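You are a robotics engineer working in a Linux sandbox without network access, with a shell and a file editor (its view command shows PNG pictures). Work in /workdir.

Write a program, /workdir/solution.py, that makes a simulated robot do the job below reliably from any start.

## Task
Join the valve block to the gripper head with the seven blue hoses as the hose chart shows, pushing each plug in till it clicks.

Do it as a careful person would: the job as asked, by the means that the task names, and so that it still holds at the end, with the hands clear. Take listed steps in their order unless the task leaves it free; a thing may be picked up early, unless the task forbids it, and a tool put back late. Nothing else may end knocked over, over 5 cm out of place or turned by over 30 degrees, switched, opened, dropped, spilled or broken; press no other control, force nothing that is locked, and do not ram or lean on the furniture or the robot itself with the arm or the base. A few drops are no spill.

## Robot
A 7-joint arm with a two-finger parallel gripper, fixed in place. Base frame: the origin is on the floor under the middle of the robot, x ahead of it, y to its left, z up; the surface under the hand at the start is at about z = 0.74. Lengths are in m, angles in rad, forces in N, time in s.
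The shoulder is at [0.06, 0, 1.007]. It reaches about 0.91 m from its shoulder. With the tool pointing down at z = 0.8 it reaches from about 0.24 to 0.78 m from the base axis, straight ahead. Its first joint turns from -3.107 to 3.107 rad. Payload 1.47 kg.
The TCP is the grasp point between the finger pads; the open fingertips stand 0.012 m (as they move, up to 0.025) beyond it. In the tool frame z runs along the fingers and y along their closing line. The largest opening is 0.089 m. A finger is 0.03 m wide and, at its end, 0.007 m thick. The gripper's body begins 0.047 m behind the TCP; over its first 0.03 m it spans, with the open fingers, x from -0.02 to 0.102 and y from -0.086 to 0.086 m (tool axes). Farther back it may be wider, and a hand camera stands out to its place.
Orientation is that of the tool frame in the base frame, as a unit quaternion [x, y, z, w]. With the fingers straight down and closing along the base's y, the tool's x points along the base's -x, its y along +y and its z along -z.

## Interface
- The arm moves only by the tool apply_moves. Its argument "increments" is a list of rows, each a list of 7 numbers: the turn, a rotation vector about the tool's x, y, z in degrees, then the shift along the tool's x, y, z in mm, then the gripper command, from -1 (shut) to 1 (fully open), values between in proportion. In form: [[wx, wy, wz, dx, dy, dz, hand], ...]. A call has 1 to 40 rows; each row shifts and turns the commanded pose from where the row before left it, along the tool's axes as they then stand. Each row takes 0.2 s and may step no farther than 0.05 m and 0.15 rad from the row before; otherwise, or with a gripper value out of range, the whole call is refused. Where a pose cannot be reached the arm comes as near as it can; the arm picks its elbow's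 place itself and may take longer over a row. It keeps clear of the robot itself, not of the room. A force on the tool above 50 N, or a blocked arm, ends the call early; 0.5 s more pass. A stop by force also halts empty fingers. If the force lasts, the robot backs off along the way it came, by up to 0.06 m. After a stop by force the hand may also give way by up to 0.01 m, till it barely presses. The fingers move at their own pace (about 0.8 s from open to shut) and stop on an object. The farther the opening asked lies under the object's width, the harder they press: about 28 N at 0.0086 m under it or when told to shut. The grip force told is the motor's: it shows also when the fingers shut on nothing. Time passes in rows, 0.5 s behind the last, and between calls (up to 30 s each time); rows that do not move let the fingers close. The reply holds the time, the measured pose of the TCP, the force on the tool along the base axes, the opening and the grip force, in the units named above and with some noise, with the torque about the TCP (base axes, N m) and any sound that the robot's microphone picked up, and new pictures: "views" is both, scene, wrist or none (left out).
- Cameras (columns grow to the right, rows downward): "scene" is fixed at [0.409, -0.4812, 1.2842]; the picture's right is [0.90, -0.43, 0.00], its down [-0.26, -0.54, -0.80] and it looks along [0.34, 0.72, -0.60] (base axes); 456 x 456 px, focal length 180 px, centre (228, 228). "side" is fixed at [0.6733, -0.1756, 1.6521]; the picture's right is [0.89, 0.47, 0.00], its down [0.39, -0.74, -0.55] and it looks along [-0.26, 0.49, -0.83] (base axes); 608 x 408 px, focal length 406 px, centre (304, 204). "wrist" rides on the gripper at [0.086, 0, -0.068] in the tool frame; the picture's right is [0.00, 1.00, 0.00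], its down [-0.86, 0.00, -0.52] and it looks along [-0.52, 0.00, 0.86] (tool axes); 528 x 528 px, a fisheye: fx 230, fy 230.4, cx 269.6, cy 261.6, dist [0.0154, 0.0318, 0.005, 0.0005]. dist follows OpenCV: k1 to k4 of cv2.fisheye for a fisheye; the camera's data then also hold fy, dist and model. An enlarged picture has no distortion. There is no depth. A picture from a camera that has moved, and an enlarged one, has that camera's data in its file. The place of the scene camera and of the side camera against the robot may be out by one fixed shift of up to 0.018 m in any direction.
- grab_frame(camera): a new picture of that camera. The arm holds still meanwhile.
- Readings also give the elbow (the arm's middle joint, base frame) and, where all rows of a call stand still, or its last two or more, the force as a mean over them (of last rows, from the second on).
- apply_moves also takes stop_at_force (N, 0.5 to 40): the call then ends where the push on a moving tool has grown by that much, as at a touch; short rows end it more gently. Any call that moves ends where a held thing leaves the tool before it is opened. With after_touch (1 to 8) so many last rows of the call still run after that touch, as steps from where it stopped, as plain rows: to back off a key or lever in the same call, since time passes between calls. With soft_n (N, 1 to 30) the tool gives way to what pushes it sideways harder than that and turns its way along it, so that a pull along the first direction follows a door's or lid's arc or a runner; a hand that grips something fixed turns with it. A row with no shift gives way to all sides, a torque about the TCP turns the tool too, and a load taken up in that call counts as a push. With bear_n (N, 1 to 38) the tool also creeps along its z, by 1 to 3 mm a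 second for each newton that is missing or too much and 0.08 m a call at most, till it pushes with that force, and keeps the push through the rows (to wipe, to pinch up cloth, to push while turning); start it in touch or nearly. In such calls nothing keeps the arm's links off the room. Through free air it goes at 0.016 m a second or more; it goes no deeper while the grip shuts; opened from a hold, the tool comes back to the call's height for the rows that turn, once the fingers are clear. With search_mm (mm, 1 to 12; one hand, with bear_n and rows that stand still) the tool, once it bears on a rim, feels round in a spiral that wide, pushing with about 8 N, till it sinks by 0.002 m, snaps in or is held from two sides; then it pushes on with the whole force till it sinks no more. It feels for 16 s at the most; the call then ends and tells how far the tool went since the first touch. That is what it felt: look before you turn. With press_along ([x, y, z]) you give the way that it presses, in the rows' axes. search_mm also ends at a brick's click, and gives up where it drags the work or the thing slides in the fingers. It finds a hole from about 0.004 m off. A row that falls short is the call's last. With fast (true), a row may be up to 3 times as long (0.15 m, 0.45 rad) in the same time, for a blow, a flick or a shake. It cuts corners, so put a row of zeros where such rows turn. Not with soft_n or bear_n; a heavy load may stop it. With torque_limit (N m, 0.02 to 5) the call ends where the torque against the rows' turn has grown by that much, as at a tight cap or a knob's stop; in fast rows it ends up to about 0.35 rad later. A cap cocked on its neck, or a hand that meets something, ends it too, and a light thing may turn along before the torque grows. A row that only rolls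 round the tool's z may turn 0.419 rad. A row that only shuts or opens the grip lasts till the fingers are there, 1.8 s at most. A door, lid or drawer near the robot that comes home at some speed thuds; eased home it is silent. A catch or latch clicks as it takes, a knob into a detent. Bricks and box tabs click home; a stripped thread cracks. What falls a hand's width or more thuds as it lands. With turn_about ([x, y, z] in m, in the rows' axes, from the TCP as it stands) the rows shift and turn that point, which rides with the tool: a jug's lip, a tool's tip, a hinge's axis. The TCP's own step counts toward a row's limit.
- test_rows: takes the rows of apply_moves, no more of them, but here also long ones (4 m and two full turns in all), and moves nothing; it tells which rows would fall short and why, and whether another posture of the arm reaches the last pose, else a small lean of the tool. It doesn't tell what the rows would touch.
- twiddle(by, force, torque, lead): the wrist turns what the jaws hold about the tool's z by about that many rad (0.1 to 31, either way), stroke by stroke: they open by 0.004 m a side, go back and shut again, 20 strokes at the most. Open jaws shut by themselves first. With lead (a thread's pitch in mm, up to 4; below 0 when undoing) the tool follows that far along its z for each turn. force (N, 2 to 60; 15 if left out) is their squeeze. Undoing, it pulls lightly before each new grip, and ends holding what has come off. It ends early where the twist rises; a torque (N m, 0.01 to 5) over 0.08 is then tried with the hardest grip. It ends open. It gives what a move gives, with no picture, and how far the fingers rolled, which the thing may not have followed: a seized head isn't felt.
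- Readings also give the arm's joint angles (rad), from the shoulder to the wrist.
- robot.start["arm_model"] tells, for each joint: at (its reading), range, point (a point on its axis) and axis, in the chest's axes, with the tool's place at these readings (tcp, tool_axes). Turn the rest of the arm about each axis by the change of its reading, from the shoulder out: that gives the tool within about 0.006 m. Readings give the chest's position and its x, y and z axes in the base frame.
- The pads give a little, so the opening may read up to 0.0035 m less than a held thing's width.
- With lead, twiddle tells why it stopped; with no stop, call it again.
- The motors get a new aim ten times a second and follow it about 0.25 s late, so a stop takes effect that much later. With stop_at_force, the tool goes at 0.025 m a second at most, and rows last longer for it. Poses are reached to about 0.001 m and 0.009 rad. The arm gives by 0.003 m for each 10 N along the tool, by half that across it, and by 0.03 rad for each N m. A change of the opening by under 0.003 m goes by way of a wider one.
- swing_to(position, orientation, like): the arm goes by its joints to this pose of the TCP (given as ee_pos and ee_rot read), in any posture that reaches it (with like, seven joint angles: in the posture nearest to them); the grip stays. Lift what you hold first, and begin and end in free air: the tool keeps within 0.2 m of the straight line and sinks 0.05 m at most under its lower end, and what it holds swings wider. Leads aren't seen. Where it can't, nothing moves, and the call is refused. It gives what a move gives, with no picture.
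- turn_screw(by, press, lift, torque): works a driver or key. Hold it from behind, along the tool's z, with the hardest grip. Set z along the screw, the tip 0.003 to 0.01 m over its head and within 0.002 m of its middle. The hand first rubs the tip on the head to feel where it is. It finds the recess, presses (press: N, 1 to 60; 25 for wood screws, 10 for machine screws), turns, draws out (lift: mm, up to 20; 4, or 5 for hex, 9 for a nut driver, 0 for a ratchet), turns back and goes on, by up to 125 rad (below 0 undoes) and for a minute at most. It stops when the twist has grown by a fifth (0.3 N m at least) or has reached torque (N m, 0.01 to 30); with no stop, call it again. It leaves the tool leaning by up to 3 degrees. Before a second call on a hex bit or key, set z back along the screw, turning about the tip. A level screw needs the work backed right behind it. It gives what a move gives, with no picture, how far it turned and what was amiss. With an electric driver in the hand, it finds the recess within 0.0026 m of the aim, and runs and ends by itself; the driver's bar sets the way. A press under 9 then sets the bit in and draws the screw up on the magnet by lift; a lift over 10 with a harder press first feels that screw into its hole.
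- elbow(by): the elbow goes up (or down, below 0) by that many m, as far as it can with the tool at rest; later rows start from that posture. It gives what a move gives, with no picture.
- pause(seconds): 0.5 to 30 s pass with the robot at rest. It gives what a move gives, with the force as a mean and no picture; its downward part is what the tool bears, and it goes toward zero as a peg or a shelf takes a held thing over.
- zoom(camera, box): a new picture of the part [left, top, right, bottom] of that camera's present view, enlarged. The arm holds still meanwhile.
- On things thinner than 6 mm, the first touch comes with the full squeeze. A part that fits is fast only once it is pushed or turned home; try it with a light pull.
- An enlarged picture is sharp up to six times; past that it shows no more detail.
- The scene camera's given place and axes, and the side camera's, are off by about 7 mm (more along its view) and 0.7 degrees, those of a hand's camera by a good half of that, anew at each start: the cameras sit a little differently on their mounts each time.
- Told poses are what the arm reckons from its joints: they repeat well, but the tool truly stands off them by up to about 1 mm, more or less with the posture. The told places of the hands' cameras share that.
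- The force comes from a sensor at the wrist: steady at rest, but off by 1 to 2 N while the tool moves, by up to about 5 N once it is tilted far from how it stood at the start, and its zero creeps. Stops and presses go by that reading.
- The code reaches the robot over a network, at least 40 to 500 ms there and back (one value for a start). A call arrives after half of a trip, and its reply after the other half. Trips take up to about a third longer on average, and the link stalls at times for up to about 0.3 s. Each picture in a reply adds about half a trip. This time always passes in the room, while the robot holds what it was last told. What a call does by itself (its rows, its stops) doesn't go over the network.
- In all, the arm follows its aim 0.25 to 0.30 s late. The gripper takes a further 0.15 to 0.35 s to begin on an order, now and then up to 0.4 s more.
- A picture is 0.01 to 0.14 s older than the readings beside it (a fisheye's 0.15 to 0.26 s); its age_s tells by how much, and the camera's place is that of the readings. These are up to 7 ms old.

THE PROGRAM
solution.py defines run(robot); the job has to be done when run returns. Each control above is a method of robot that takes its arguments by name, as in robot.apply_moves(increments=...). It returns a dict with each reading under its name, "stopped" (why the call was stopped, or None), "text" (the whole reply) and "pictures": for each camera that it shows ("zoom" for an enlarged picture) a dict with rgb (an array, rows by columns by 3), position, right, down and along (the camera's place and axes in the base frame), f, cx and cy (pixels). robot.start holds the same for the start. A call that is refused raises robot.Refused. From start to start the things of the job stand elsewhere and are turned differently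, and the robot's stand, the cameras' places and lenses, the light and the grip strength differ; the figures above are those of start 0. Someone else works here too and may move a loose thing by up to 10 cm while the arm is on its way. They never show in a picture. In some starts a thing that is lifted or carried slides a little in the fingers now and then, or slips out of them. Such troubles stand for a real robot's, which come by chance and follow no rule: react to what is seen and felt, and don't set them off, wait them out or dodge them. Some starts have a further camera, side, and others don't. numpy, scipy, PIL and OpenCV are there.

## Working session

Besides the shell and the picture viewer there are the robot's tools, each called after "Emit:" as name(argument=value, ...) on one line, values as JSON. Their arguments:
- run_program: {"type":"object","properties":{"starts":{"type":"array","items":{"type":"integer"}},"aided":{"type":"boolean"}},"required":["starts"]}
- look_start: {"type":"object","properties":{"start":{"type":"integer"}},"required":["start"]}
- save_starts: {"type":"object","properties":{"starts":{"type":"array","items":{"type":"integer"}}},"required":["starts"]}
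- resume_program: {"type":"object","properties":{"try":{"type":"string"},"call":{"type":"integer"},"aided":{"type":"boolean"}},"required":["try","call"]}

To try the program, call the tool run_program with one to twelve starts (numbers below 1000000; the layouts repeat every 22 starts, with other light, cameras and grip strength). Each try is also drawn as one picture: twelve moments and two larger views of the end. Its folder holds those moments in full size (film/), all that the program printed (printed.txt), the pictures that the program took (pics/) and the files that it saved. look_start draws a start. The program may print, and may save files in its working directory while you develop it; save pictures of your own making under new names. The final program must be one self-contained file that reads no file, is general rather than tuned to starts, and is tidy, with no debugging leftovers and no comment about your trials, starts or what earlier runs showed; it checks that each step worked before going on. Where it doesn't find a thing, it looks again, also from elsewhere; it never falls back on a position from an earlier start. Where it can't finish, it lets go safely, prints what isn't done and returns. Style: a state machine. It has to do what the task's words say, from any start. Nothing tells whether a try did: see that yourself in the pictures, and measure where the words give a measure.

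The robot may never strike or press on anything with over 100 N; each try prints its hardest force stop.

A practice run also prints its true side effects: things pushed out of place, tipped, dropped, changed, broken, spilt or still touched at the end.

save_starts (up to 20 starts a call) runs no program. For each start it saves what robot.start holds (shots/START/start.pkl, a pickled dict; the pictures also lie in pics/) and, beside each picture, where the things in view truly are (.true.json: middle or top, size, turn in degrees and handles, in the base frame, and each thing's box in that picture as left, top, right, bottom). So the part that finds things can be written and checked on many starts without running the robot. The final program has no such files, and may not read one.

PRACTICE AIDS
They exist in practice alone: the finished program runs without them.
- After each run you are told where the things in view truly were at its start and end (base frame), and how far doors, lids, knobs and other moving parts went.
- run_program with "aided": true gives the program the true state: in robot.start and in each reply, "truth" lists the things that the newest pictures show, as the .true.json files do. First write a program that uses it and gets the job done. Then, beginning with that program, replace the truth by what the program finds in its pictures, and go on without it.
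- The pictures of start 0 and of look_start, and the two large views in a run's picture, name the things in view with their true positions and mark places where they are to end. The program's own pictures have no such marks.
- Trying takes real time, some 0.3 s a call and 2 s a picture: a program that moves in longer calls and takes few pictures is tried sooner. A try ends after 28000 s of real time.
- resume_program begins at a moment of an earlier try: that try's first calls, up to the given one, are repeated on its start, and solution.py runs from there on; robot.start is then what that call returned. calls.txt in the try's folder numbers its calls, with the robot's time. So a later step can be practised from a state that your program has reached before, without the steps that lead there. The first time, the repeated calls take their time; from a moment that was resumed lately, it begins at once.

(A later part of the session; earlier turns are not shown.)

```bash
        empty = [port for port in itertools.product((VALVES, HEAD), range(PORTS)) if port not in filled]
        print("Ports without a plug:", ", ".join(map(port_name, empty)) or "none")


def hose_offset(arm, pose):
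    """Looks down between the fingers: how far the hose lies to the side of where it should."""
    middle = at_height(pose.p, TABLE_Z + 0.004)
    grid = Grid.around(middle, pose.axes[:, 1], pose.axes[:, 0], 0.02, 0.024, 0.0002)
    image, _ = arm.zoom(patch(middle, grid.right, grid.down, 0.025, 0.025)).warp(grid)
    blue = blueness(image).mean(axis=0)
    asides = grid.offsets()[0][0]
    score = ndimage.gaussian_filter1d(blue - blue.min(), 6) * np.exp(-0.5 * (asides / 0.006) ** 2)
    log('hose offset', asides[np.argmax(score)], score.max())  #DBG
    if score.max() < 0.08:
        raise Trouble("the hose is not where it was")
    return asides[np.argmax(score)] * grid.right


def read_table(table, bench, earlier):
    """All plugs, seated and loose, with their hoses."""
    bench.edge = bench.local(table.edge)[1]
    bench.filled = {port for port in bench.filled if table.shows(bench.plug_before(port))}
    seated = [bench.plug_before(port) for port in sorted(bench.filled)]
    collars = [table.cells(plug.at(PLUG_TAIL)) for plug in seated]
    loose = [plug for plug in table.plugs()
             if all(math.dist(table.cells(plug.at(PLUG_TAIL)), collar) * table.grid.step > 0.008
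                    for collar in collars)
             and (bench.local(plug.at(PLUG_TAIL))[1] > 0 or abs(bench.local(plug.centre)[0]) > 0.38)]
    plugs = (seated + loose)[:2 * PORTS]
    log('plugs', len(seated), len(loose), [p.dbg for p in loose[-2:]])  #DBG
    if len(plugs) < PORTS:
        raise Trouble("the hoses do not show")
    trace_hoses(table, plugs, earlier)
    return plugs


def run(robot):
    LIVE[0] = True  #DBG
    job = Job(robot)
    state = job.find_blocks
    state = resume(job) or state  #DBG
    while state:
        log('STATE', state.__name__)  #DBG
        try:
            state = state()
        except Trouble as trouble:
            print("Trying anew:", trouble)
            log('TROUBLE', trouble)  #DBG
            state = job.recover
        except GiveUp as why:
            state = job.give_up(why)
'''
s=s.replace("def camera_pose(",'''SAFE_Z = TABLE_Z + 0.12           # with the TCP this high, the hand's body clears the blocks
VIEWPOINTS = [(0.0, 0.2), (0.08, 0.16), (-0.08, 0.16), (0.0, 0.12)]
MOST_LOOKS = 14                   # for one port


def reachable(pose):
    """The pose, drawn toward the shoulder if the arm cannot stretch that far."""
    return pose.moved(min(0.0, 1.2 * (pose.spare_reach() - 0.003)) * heading(bearing(pose.p)))


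def camera_pose(''',1)
open('/workdir/src/p9_job.py','w').write(s)
s=open('/workdir/src/p1_base.py').read()
s=s.replace("def turning_path(start, end):","def turning_path(start, end, least=1):").replace("count = int(abs(swept) / 1.2) + 1","count = max(int(abs(swept) / 1.2) + 1, least)")
open('/workdir/src/p1_base.py','w').write(s)
E
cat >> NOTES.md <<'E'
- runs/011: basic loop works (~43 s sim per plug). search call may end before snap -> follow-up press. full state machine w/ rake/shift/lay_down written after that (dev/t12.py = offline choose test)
E
dev/build.sh dev; cd dev; sed -i "s/read_table(m,d\['bench'\])/read_table(m,d['bench'],[])/" u.py; cat >> u.py <<'E'
def fakejob(d):
    j=Job.__new__(Job); j.bench=Bench(*d['blocks']) if 'blocks' in d else d['bench']; j.chart=[2,0,1,5,3,6,4]; j.table=tmap(d); j.tried=[]; j.looks=1; j.plugs=read_table(j.table,j.bench,[]); return j
E
cat > t12.py <<'E'
from u import *
sol.log=lambda *a:None
for s in range(22):
    j=fakejob(ld(rd(s)+'/d004_over.pkl')); b=j.bench; t=time.time(); st=j.choose(); o=[]; t=time.time()-t
    for p in j.plugs:
        g=seating_grips(b,Clutter(j.plugs,p),p,(0,3) if b.local(p.centre)[0]<0 else (1,3))
        if not g:
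            k=j.plan_shift(p); o.append('[%.2f %.3f]'%tuple(b.local(p.centre)[:2])+(k.__name__[-4:]+'%.1f'%j.grip.cost if k else 'NONE'))
    print(s,len(j.plugs),'%.1f'%t,st.__name__,' '.join(o))
E
python3 t12.py
```

```text
built 1884
0 14 0.4 take [-0.24 0.116]hose0.9 [0.26 0.054]plug1.3 [0.16 0.044]rake1.7 [-0.23 0.094]rake1.7 [0.30 0.017]rake2.0
1 14 0.3 take [-0.28 0.056]plug1.6 [0.23 0.029]rake1.8 [0.13 0.014]rake2.1
2 14 0.2 take [-0.37 0.014]plug0.3 [0.35 0.019]plug1.6
3 14 0.3 take [-0.20 0.018]rake1.9 [0.35 0.032]plug0.5 [0.16 0.010]rake2.0
4 14 0.3 take [-0.22 0.249]NONE [0.17 0.032]rake1.8
5 14 1.0 rake [-0.25 0.014]rake1.9 [0.19 0.027]rake1.9 [-0.17 0.030]rake1.8 [0.38 0.009]plug0.2 [0.29 0.042]rake1.7
6 14 0.3 take [-0.20 0.021]rake2.1 [-0.32 0.036]rake1.8 [0.17 0.019]rake3.6
7 14 1.0 rake [-0.25 0.051]plug1.3 [-0.14 0.006]rake3.3
8 14 0.3 take [0.12 0.030]rake1.8 [0.18 0.032]hose2.2
9 14 0.4 take [0.14 0.031]rake1.8
10 14 0.2 take [0.25 0.025]rake1.8
11 14 1.4 rake [-0.26 0.044]rake1.7 [-0.15 0.042]rake1.7 [-0.33 0.024]rake1.9 [0.21 0.028]rake1.9
12 14 0.2 take [-0.36 0.017]plug1.3 [-0.18 0.010]rake3.0 [0.23 0.008]rake3.6
13 14 0.3 take [-0.21 0.048]rake1.7 [-0.31 0.030]rake1.8 [0.33 0.021]rake3.4
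14 14 0.4 take [-0.23 0.028]rake1.8 [-0.30 0.044]rake2.0
15 14 0.4 take [0.25 0.046]rake1.7 [-0.29 0.020]rake1.9 [0.14 0.025]rake1.8
16 14 0.4 take [-0.32 0.040]rake2.0 [-0.20 0.023]rake1.9 [0.27 0.046]rake1.8 [-0.27 0.018]rake2.5 [0.19 0.014]rake3.4
17 14 0.3 take [-0.19 0.025]rake1.8
18 14 0.4 take [0.16 0.012]rake2.3
19 14 0.3 take [-0.23 0.037]rake1.8 [0.01 0.276]hose1.8 [0.31 0.036]rake1.8 [-0.05 0.333]NONE
20 14 0.3 take [-0.26 0.196]plug1.9 [-0.32 0.012]rake2.0 [0.26 0.026]rake1.8 [0.05 0.313]hose1.1
21 14 0.4 take [-0.23 0.022]rake1.8 [-0.23 0.061]rake1.6 [-0.41 0.049]rake1.8 [0.32 0.050]rake1.7 [0.18 0.035]rake1.8 [0.32 0.010]rake3.5
```

```bash
cd /workdir; wc -l src/*.py solution.py
```

```text
    37 src/p0_dbg.py
   395 src/p1_base.py
   141 src/p2_blocks.py
    65 src/p2b_chart.py
   123 src/p3_plugs.py
    88 src/p4_table.py
   227 src/p5_hoses.py
   241 src/p6_grips.py
   551 src/p9_job.py
  1884 solution.py
  3752 total
```

```bash
cd /workdir; cat src/p9_job.py
```

```text
# --------------------------------------------------------------------------- the job

SAFE_Z = TABLE_Z + 0.12           # with the TCP this high, the hand's body clears the blocks
VIEWPOINTS = [(0.0, 0.2), (0.08, 0.16), (-0.08, 0.16), (0.0, 0.12)]
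MOST_LOOKS = 14                   # for one port


def reachable(pose):
    """The pose, drawn toward the shoulder if the arm cannot stretch that far."""
    return pose.moved(min(0.0, 1.2 * (pose.spare_reach() - 0.003)) * heading(bearing(pose.p)))


def camera_pose(eye, yaw, tilt):
    """The pose that puts the camera there, or a little farther out where that is cramped."""
    radius = np.linalg.norm((eye - SHOULDER)[:2])
    if abs(wrap(yaw - bearing(eye))) < 1.2:
        eye = eye + max(0.0, 0.39 - radius) * heading(bearing(eye))
    return Pose.placing(CAMERA_AT, eye, tool_axes(yaw, np.radians(tilt)))


def port_name(port):
    return "ABCDEFG"[port[1]] if port[0] == HEAD else str(port[1] + 1)


class Job:
    """The state machine.  Each state is a method that returns the next one."""

    def __init__(self, robot):
        self.robot = robot
        self.arm = Arm(robot)
        self.bench = self.labels = self.chart = None
        self.table, self.plugs = None, []
        self.port = None                  # the port to fill next
        self.plug = self.clutter = None   # the plug that is handled, and what lies around it
        self.grip = self.held = None      # how it is taken, and its pose in the tool frame
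        self.tried = []                   # the grips tried since a port was last filled
        self.looks = 0                    # and the looks taken since then

    # ----- finding the blocks and the chart

    def find_blocks(self):
        arm = self.arm
        rough = find_hose_bundle(arm.first_view)
        way = bearing(rough.centre if rough else arm.pose.p)
        for turn in (0.0, 0.5, -0.5, 1.0, -1.0, 1.6, -1.6):
            eye = at_height(SHOULDER + 0.42 * heading(way + turn), TABLE_Z + 0.48)
            arm.swing(camera_pose(eye, way + turn, 15))
            arm.rest()
            rough = find_hose_bundle(arm.picture())
            if rough is None:
                continue
            arm.move(camera_pose(rough.spot(0, 0.02, TABLE_Z + 0.48), rough.yaw, 20), settle=1)
            views = [arm.zoom(patch(rough.spot(right, -0.15, TABLE_Z + PORT_HEIGHT), rough.right,
                                    rough.inward, 0.19, 0.15)) for right in (-0.34, 0, 0.34)]
            blocks = find_port_rows(views, rough)
            if len(blocks) == 2 and self.measure(blocks):
                return self.study_chart
        raise GiveUp("the valve block and the gripper head were not found")

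    def measure(self, blocks):
        """Places the ports exactly, from the front and with the hand turned round."""
        arm, sightings, self.labels = self.arm, [], []

        def sight(block):
            views = [arm.zoom(patch(block.centre + 0.012 * UP + right * block.right, block.right,
                                    UP, 0.08, 0.032)) for right in (-0.065, 0.065)]
            found = [(view, block, find_nuts(view, block)) for view in views]
            sightings.extend(sighting for sighting in found if sighting[2])
            return views

        fronts = []
        for block in blocks:
            arm.move(camera_pose(block.spot(0, 0.16, TABLE_Z + 0.25), block.yaw, 20), settle=1)
            fronts.append(sight(block))
        arm.set_opening(0.014)
        for block, turn in zip(blocks[::-1], (-2.2, 2.2)):
            eye = block.spot(0, 0.17, TABLE_Z + 0.26)
            twist = np.clip(wrap(block.yaw - bearing(eye)) + turn, -2.5, 2.5)
            arm.swing(camera_pose(eye, bearing(eye) + twist, 5))
            arm.rest()
            sight(block)
        counts = [sum(len(nuts) for _, seen, nuts in sightings if seen is block) for block in blocks]
        if min(counts) < PORTS or calibrate(arm.mount, blocks, sightings) > 0.001:
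            arm.mount[:] = 0
            return False
        self.bench = Bench(*blocks)
        self.labels = [port_labels(views, block) for views, block in zip(fronts, blocks)]
        log('mount', arm.mount, counts, 'shoulder', self.bench.local(SHOULDER))  #DBG
        return True

    def study_chart(self):
        arm, bench = self.arm, self.bench
        grid = chart_grid(bench)
        for right, out in ((0, 0.07), (-0.12, 0.03), (0.12, 0.03), (0, 0.12)):
            arm.swing(camera_pose(bench.spot(right, out, TABLE_Z + 0.51), bench.yaw, 50))
            arm.rest()
            wide = arm.zoom(patch(bench.spot(right, -0.25, TABLE_Z + 0.21), bench.right, UP, 0.33, 0.05))
            cells = [middle + side * half for middle, half in find_dashes(wide, grid) for side in (-6, 6)]
            if cells:
                self.chart = (read_chart(arm.zoom(grid.points(cells)), grid, self.labels)
                              or read_chart(wide, grid, self.labels))
            if self.chart:
                print("Chart:", ", ".join(f"{port_name((VALVES, valve))}-{port_name((HEAD, head))}"
                                          for valve, head in enumerate(self.chart)))
                return self.look
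        raise GiveUp("the hose chart could not be read")

    # ----- looking and choosing

    def look(self):
        """Maps the table from above; each further look for the same port is from elsewhere."""
        arm, bench = self.arm, self.bench
        if self.looks >= MOST_LOOKS:
            raise GiveUp("no try helped any more")
        right, out = VIEWPOINTS[self.looks % len(VIEWPOINTS)]
        self.looks += 1
        self.rise()
        self.travel(camera_pose(bench.spot(right, out, TABLE_Z + 0.51), bench.yaw, 15))
        arm.rest()
        checkpoint(self)  #DBG
        views = [arm.zoom(patch(bench.spot(right, out, TABLE_Z), bench.right, bench.inward, half, 0.1))
                 for right, half in ((-0.39, 0.15), (-0.122, 0.128), (0.122, 0.128), (0.39, 0.15))
                 for out in (0.07, 0.26)]
        self.table = TableMap(views, Grid.around(bench.spot(0, 0.16, TABLE_Z + 0.003), bench.right,
                                                 -bench.inward, 1.1, 0.44, 0.0005))
        dump('over', bench=bench, views=views, chart=self.chart)  #DBG
        self.plugs = read_table(self.table, bench, self.plugs)
        report(self)  #DBG
        return self.choose

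    def choose(self):
        bench = self.bench
        order = [(VALVES, k) for k in reversed(range(PORTS))] + [(HEAD, k) for k in range(PORTS)]
        empty = [port for port in order if port not in bench.filled]
        if not empty:
            return self.finish
        self.port = empty[0]
        plug = self.next_for_valves() if self.port[0] == VALVES else self.next_for_head()
        if plug is None:
            return self.look
        log('WANT', port_name(self.port), bench.local(plug.centre))  #DBG
        for other in self.shut_in():
            if len(self.tried) < 8 and (state := self.plan_shift(other)):
                return state
        doubtful = self.port[0] == HEAD and plug.sure < 0.6 * UNLIKELY
        if doubtful and self.looks < 3:
            return self.look
        clutter = Clutter(self.plugs, plug)
        grip = None if doubtful else self.best(seating_grips(bench, clutter, plug, self.port))
        if grip is None or grip.cost > 1.3 + 0.4 * len(self.tried):
            neighbours = [] if grip else self.in_the_way(plug)
            for other in [plug] + neighbours if len(self.tried) % 4 < 3 else neighbours + [plug]:
                if state := self.plan_shift(other):
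                    return state
        if grip is None:
            return self.look
        self.plug, self.clutter, self.grip = plug, clutter, grip
        return self.take

    def next_for_valves(self):
        """The left end of a loose hose: one that is easy to take and whose hose will lie well."""
        bench = self.bench
        mouth = bench.plug_before(self.port).centre

        def effort(plug):
            grip = self.best(seating_grips(bench, Clutter(self.plugs, plug), plug, self.port))
            return (min(grip.cost if grip else 3, 3) + 3 * (plug.sure < 0.5 * UNLIKELY)
                    - 12 * math.dist(plug.hose[-1], mouth))

        free = [plug for plug in self.plugs if plug.port is None
                and not (plug.mate and plug.mate.port and plug.mate.port[0] == VALVES)]
        half_done = [plug for plug in free if plug.mate and plug.mate.port]
        for plug in half_done:
            if plug.mate.port == (HEAD, self.chart[self.port[1]]):
                return plug
        free = [plug for plug in free if plug not in half_done]
        left = [plug for plug in free if (plug.hose[-1] - plug.centre) @ bench.right > 0]
        return min(left or free, key=effort, default=None)

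    def next_for_head(self):
        """The free end of the hose that the chart names."""
        valve = (VALVES, self.chart.index(self.port[1]))
        plug = next(plug for plug in self.plugs if plug.port == valve).mate
        return plug if plug and plug.port is None else None

    def shut_in(self):
        """The plugs that lie too close to the block and would be harder still to get at once the
        port is filled; the outermost first."""
        bench = self.bench
        mouth = bench.local(bench.plug_before(self.port).centre)[0]

        def close(plug):
            right, out, _ = bench.local(plug.centre)
            return (plug.port is None and out < 0.06 and right * mouth > 0
                    and not seating_grips(bench, Clutter([plug], plug), plug, self.port))

        plugs = sorted(filter(close, self.plugs), key=lambda plug: -bench.local(plug.centre)[1])
        soon = [plug for plug in plugs if abs(bench.local(plug.centre)[0]) < abs(mouth) + 0.12]
        return soon

    def in_the_way(self, plug):
        """The loose plugs whose bodies or hoses come close to this one, the closest first."""
        def distance(other):
            line = np.vstack([other.at(np.array([PLUG_TIP, 0])), other.hose[:len(other.hose) * 2 // 3]])
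            return np.linalg.norm((line - plug.at(GRIP_ALONG))[:, :2], axis=1).min()

        return sorted((other for other in self.plugs
                       if other is not plug and other.port is None and distance(other) < 0.035),
                      key=distance)

    def best(self, grips):
        """The cheapest grip; those that were tried to no avail count as dearer."""
        for grip in grips:
            grip.cost += sum(0.7 * (math.dist(grip.pose.p, old.pose.p) < 0.012)
                             * (1 + (abs(grip.pose.axes - old.pose.axes).max() < 0.06))
                             for old in self.tried)
        return min(grips, key=lambda grip: grip.cost, default=None)

    def plan_shift(self, plug):
        """The state that brings this plug to a better place, or None."""
        clutter = Clutter(self.plugs, plug)
        ways = [(self.best(grips(self.bench, clutter, plug)), state) for grips, state in (
            (shifting_grips, self.shift_by_plug), (hose_grips, self.shift_by_hose), (rakes, self.rake))]
        log('shift', self.bench.local(plug.centre), [(s.__name__, g and round(g.cost, 2)) for g, s in ways])  #DBG
        ways = [way for way in ways if way[0]]
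        if not ways:
            return None
        self.plug, self.clutter = plug, clutter
        self.grip, state = min(ways, key=lambda way: way[0].cost)
        return state

    # ----- moving

    def travel(self, pose):
        """Goes to the pose through free air."""
        arm = self.arm
        if not arm.move(*turning_path(arm.pose, pose)) or math.dist(arm.pose.p, pose.p) > 0.01:
            log('travel fell short', pose.p, pose.spare_reach())  #DBG
            self.rise()
            arm.swing(reachable(Pose(at_height(pose.p, max(pose.p[2], SAFE_Z + 0.08)), pose.axes)))
            arm.move(pose)

    def rise(self):
        """Goes up till the whole hand but the fingers is above the blocks."""
        arm = self.arm
        if arm.pose.p[2] < SAFE_Z:
            arm.move(reachable(Pose(at_height(arm.pose.p, SAFE_Z + 0.01), arm.pose.axes)))

    def hover(self, pose):
        """Comes down to the pose from above."""
        self.travel(reachable(Pose(at_height(pose.p, SAFE_Z + 0.01), pose.axes)))
        self.arm.move(pose, settle=2)
        if math.dist(self.arm.pose.p, pose.p) > 0.004:
            raise Trouble("the arm does not get there")

    def lead(self, goal, lift):
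        """Carries what is held to the goal: up, across and down, as low as the blocks allow."""
        arm = self.arm
        for z in np.linspace(max(arm.pose.p[2], goal.p[2]) + lift, SAFE_Z + lift, 4):
            up, over = (reachable(Pose(at_height(pose.p, z), pose.axes)) for pose in (arm.pose, goal))
            path = [reachable(pose) for pose in turning_path(up, over, 6)]
            if all(self.bench.clearance(pose, RELEASE_OPENING) > 0.005 for pose in path[:-1]):
                break
        if not arm.move(up, *path, goal, step=0.03, settle=1):
            raise Trouble("the arm was stopped on its way")

    def set_down(self, pose):
        """Lowers the fingertips till they touch the table at about this pose, and eases off."""
        arm = self.arm
        arm.move(pose.moved(0.012 * UP))
        for height in (0.0012, 0.0004, -0.0004, -0.0012, -0.002):
            before = arm.force[2]
            if not arm.move(pose.moved(height * UP), stop_at_force=3) or arm.force[2] - before > 1.5:
                break
        log('set down at', over_table(arm.pose, 0.01), arm.force)  #DBG
        if arm.pose.p[2] > pose.p[2] + 0.006:
            raise Trouble("the fingers met something")
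        arm.move(Pose(at_height(pose.p, arm.pose.p[2] + 0.0006), pose.axes))

    # ----- taking a plug

    def close_look(self):
        """Hovers over the plug and places it exactly."""
        arm, plug, grip = self.arm, self.plug, self.grip
        self.tried.append(grip)
        above = grip.pose.moved(0.045 * UP)
        arm.set_opening(0.036 if self.bench.allows(above, 0.036) else grip.opening)
        self.hover(above)
        view = arm.zoom(plug.box(0.018))
        doubt = (0.005, 0.005, 0.003, 0.2, 0.1)
        seen, share = locate_plug(view, [replace(plug, pitch=pitch) for pitch in (0, 0.13, -0.13)], doubt)
        if share < 0.65:
            raised = [replace(plug, pitch=pitch,
                              centre=along_sight(self.table.eye, plug.centre, plug.centre[2] + rise))
                      for rise in np.arange(0, 0.031, 0.006) for pitch in (0, 0.2, -0.2, 0.4, -0.4)]
            seen, share = locate_plug(view, [seen] + raised, doubt)
        log('hover fit', share, seen.centre - plug.centre, np.degrees([seen.yaw - plug.yaw, seen.pitch]))  #DBG
        dump('hover', view=view, plug=plug, seen=seen)  #DBG
        if share < 0.45:
            raise Trouble("the plug is not where it was")
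        if seen.centre[2] < TABLE_Z + PLUG_RADIUS + 0.002 and abs(seen.pitch) < 0.05:
            seen = replace(seen, pitch=0.0,
                           centre=along_sight(view.pose.p, seen.centre, TABLE_Z + PLUG_RADIUS))
        flat = along_sight(self.table.eye, seen.centre, plug.centre[2])
        return seen, self.clutter.shifted(flat - plug.centre)

    def close_on(self, grip):
        """Lowers the fingers round the plug and shuts them."""
        arm = self.arm
        log('grip', grip.cost, grip.opening, np.degrees(np.arcsin(grip.pose.axes[2, :2])), over_table(grip.pose, grip.opening))  #DBG
        arm.grip(grip.opening)
        arm.move(grip.pose.moved(0.018 * UP))
        arm.move(grip.pose, stop_at_force=4)
        if math.dist(arm.pose.p, grip.pose.p) > 0.0025:
            raise Trouble("the fingers did not get round the plug")
        arm.grip(0)
        self.held = in_hand(arm.pose, grip.plug)
        self.check_width()

    def check_width(self):
        if not 0.0115 < self.arm.width < 0.0155:
            if self.arm.width < 0.002:
                self.held = None
            raise Trouble("the plug is not between the fingers")

    def check_hand(self):
        """Looks how the plug sits in the fingers, in case it has slid."""
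        arm = self.arm
        self.check_width()
        axis = arm.pose.axes @ unit(self.held.axes[:, 0] * [1, 0, 1])
        guess = Plug(arm.pose.to_room(self.held.p * [1, 0, 1]), yaw_of(axis), np.arcsin(axis[2]))
        view = arm.zoom(guess.box(0.009))
        doubt = (0.004, 0.001, 0.002, 0.02, 0.1)
        seen, share = locate_plug(view, [replace(guess, pitch=guess.pitch + turn)
                                         for turn in (0, 0.12, -0.12)], doubt)
        if share < 0.6:
            slid = [replace(guess, centre=guess.at(along), pitch=guess.pitch + turn)
                    for along in (-0.007, 0, 0.007) for turn in (0, 0.25, -0.25, 0.5, -0.5)]
            seen, share = locate_plug(view, [seen] + slid, doubt)
        log('in hand', share, arm.width, guess.frame.to_local(seen.centre), np.degrees([seen.yaw - guess.yaw, seen.pitch - guess.pitch]))  #DBG
        dump('hand', view=view, guess=guess, pose=arm.pose, seen=seen)  #DBG
        if share < 0.4:
            raise Trouble("the plug does not sit well in the fingers")
        moved = math.dist(seen.at(PLUG_TIP), guess.at(PLUG_TIP)) > 0.0025
        self.held = in_hand(arm.pose, seen if moved else guess)

    def take(self):
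        seen, clutter = self.close_look()
        grip = self.best_now(seating_grips(self.bench, clutter, seen, self.port))
        if grip is None or grip.cost > self.grip.cost + 1.0:
            return self.move_plug(seen, clutter)
        self.close_on(grip)
        return self.carry

    @staticmethod
    def best_now(grips):
        return min(grips, key=lambda grip: grip.cost, default=None)

    # ----- making room

    def shift_by_plug(self):
        return self.move_plug(*self.close_look())

    def move_plug(self, seen, clutter):
        grip = self.best_now(shifting_grips(self.bench, clutter, seen))
        if grip is None:
            raise Trouble("there is no room for the fingers")
        self.close_on(grip)
        return self.lay_down

    def shift_by_hose(self):
        arm, grip = self.arm, self.grip
        self.tried.append(grip)
        arm.set_opening(grip.opening)
        self.hover(grip.pose.moved(0.03 * UP))
        self.set_down(grip.pose.moved(hose_offset(arm, grip.pose)))
        arm.grip(0)
        if not 0.0015 < arm.width < 0.0055:
            raise Trouble("the hose is not between the fingers")
        self.held = in_hand(arm.pose, grip.plug)
        return self.lay_down

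    def rake(self):
        """Draws a hose away from the block with the shut fingers."""
        arm, bench, pose = self.arm, self.bench, self.grip.pose
        self.tried.append(self.grip)
        arm.set_opening(0)
        self.hover(pose.moved(0.02 * UP - 0.06 * pose.axes[:, 2]))
        arm.move(pose.moved(0.02 * UP - 0.008 * pose.axes[:, 2]), step=0.02)
        arm.move(pose.moved(0.02 * UP), stop_at_force=3)
        self.set_down(pose)
        stroke = 0.085 - bench.local(arm.pose.to_room([0, 0, FINGERTIP]))[1]
        arm.move(Pose(arm.pose.p - stroke * bench.inward, pose.axes), stop_at_force=8)
        arm.move(arm.pose.moved(0.004 * bench.inward + 0.02 * UP))
        return self.look

    def lay_down(self):
        """Lays what the fingers hold in a free place on the table."""
        arm, bench, held = self.arm, self.bench, self.held
        self.held = None
        opening = round(arm.width + 0.008, 3)
        place = resting_place(bench, self.clutter, self.plug, held, opening,
                              [grip.plug.centre for grip in self.tried])
        goal = carrying(held, place) if place else self.grip.pose
        log('lay down', place and bench.local(place.centre), place and np.degrees(wrap(place.yaw - bench.yaw)))  #DBG
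        goal = goal.moved(max(0.0005, 0.002 - over_table(goal, opening)) * UP)
        self.lead(goal.moved(0.015 * UP), 0.015 + max(0.0, abs(held.p[0]) - 0.08))
        arm.move(goal, stop_at_force=4)
        arm.grip(opening)
        if place:
            self.plug.centre, self.plug.yaw = place.centre, place.yaw
        return self.look

    # ----- plugging in

    def before_port(self, out):
        roll = self.bench.seat_roll(self.port, self.held)
        if roll is None:
            raise Trouble("the plug cannot be pushed home as it is held")
        return carrying(self.held, self.bench.plug_before(self.port, out), roll)

    def depth(self):
        """How far the held plug still is from being home."""
        return self.bench.blocks[self.port[0]].local(self.arm.pose.to_room(self.held.p))[1] - SEATED

    def press(self, force, rows, **options):
        """Pushes along the port (or pulls, below 0); tells whether a click was heard."""
        arm = self.arm
        way = np.sign(force) * self.bench.blocks[self.port[0]].inward
        reply = arm.note(self.robot.apply_moves(increments=arm.still_rows(rows), bear_n=abs(force),
                                                press_along=(way @ arm.pose.axes).tolist(), **options))
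        log('pressed', force, self.depth(), self.bench.plug_before(self.port).frame.to_local(arm.pose.to_room(self.held.p)))  #DBG
        return any(word in str(reply.get("heard", "")) for word in ("snap", "click"))

    def carry(self):
        arm = self.arm
        backward = -0.015 * at_height(arm.pose.axes[:, 0], 0)
        if self.bench.allows(arm.pose.moved(backward), RELEASE_OPENING, 0.001):
            arm.move(arm.pose.moved(backward + 0.01 * UP))
        self.lead(self.before_port(0.075), 0.035)
        return self.insert

    def insert(self):
        arm = self.arm
        for force in (20, 26, 32):
            self.check_hand()
            arm.move(self.before_port(0.036), step=0.03)
            arm.move(self.before_port(0.027))
            clicked = self.press(force, 3, search_mm=5)
            for _ in range(2):
                if not clicked and self.depth() < 0.011:
                    clicked = self.press(force, 6)
            if clicked or self.depth() < 0.0015:
                home = self.depth()
                self.press(-4, 3)
                if self.depth() < home + 0.003 and arm.width > 0.0115:
                    return self.release
            arm.move(arm.pose.moved(-0.02 * self.bench.inward), stop_at_force=15)
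            arm.move(self.before_port(0.075), step=0.02, settle=1)
        raise Trouble(f"the plug did not click into port {port_name(self.port)}")

    def release(self):
        arm, bench = self.arm, self.bench
        bench.filled.add(self.port)
        seated = bench.plug_before(self.port)
        self.plug.centre, self.plug.yaw = seated.centre, seated.yaw
        self.held, self.tried, self.looks = None, [], 0
        arm.grip(RELEASE_OPENING)
        arm.move(arm.pose.moved(-0.03 * arm.pose.axes[:, 2] - 0.006 * bench.inward), step=0.02)
        return self.look

    # ----- trouble and the end

    def recover(self):
        """Lets go of whatever is held without dropping it."""
        arm = self.arm
        if self.held is not None and over_table(arm.pose, 0.014) > 0.01:
            return self.lay_down
        self.held = None
        if arm.hand == -1 and arm.width > 0.001:
            arm.grip(arm.width + 0.008)
        if self.bench.local(arm.pose.p)[1] < 0.1 and arm.pose.p[2] < SAFE_Z:
            arm.move(arm.pose.moved(0.02 * UP - 0.005 * self.bench.inward))
        return self.look

    def finish(self):
        """Checks every hose against the chart."""
        joined = {plug.port: plug.mate and plug.mate.port for plug in self.plugs}
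        wrong = [valve for valve, head in enumerate(self.chart) if joined[VALVES, valve] != (HEAD, head)]
        if not wrong:
            print("All seven hoses are joined as the chart shows; every plug held a light pull.")
            return None
        if self.looks < len(VIEWPOINTS):
            return self.look
        raise GiveUp("these valves' hoses do not seem to run as the chart shows: "
                     + ", ".join(port_name((VALVES, valve)) for valve in wrong))

    def give_up(self, why):
        print("Not done:", why)
        filled = self.bench.filled if self.bench else set()
        empty = [port for port in itertools.product((VALVES, HEAD), range(PORTS)) if port not in filled]
        print("Ports without a plug:", ", ".join(map(port_name, empty)) or "none")


def hose_offset(arm, pose):
    """Looks down between the fingers: how far the hose lies to the side of where it should."""
    middle = at_height(pose.p, TABLE_Z + 0.004)
    grid = Grid.around(middle, pose.axes[:, 1], pose.axes[:, 0], 0.02, 0.024, 0.0002)
    image, _ = arm.zoom(patch(middle, grid.right, grid.down, 0.025, 0.025)).warp(grid)
    blue = blueness(image).mean(axis=0)
    asides = grid.offsets()[0][0]
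    score = ndimage.gaussian_filter1d(blue - blue.min(), 6) * np.exp(-0.5 * (asides / 0.006) ** 2)
    log('hose offset', asides[np.argmax(score)], score.max())  #DBG
    if score.max() < 0.08:
        raise Trouble("the hose is not where it was")
    return asides[np.argmax(score)] * grid.right


def read_table(table, bench, earlier):
    """All plugs, seated and loose, with their hoses."""
    bench.edge = bench.local(table.edge)[1]
    bench.filled = {port for port in bench.filled if table.shows(bench.plug_before(port))}
    seated = [bench.plug_before(port) for port in sorted(bench.filled)]
    collars = [table.cells(plug.at(PLUG_TAIL)) for plug in seated]
    loose = [plug for plug in table.plugs()
             if all(math.dist(table.cells(plug.at(PLUG_TAIL)), collar) * table.grid.step > 0.008
                    for collar in collars)
             and (bench.local(plug.at(PLUG_TAIL))[1] > 0 or abs(bench.local(plug.centre)[0]) > 0.38)]
    plugs = (seated + loose)[:2 * PORTS]
    log('plugs', len(seated), len(loose), [p.dbg for p in loose[-2:]])  #DBG
    if len(plugs) < PORTS:
        raise Trouble("the hoses do not show")
    trace_hoses(table, plugs, earlier)
    return plugs


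def run(robot):
    LIVE[0] = True  #DBG
    job = Job(robot)
    state = job.find_blocks
    state = resume(job) or state  #DBG
    while state:
        log('STATE', state.__name__)  #DBG
        try:
            state = state()
        except Trouble as trouble:
            print("Trying anew:", trouble)
            log('TROUBLE', trouble)  #DBG
            state = job.recover
        except GiveUp as why:
            state = job.give_up(why)
```

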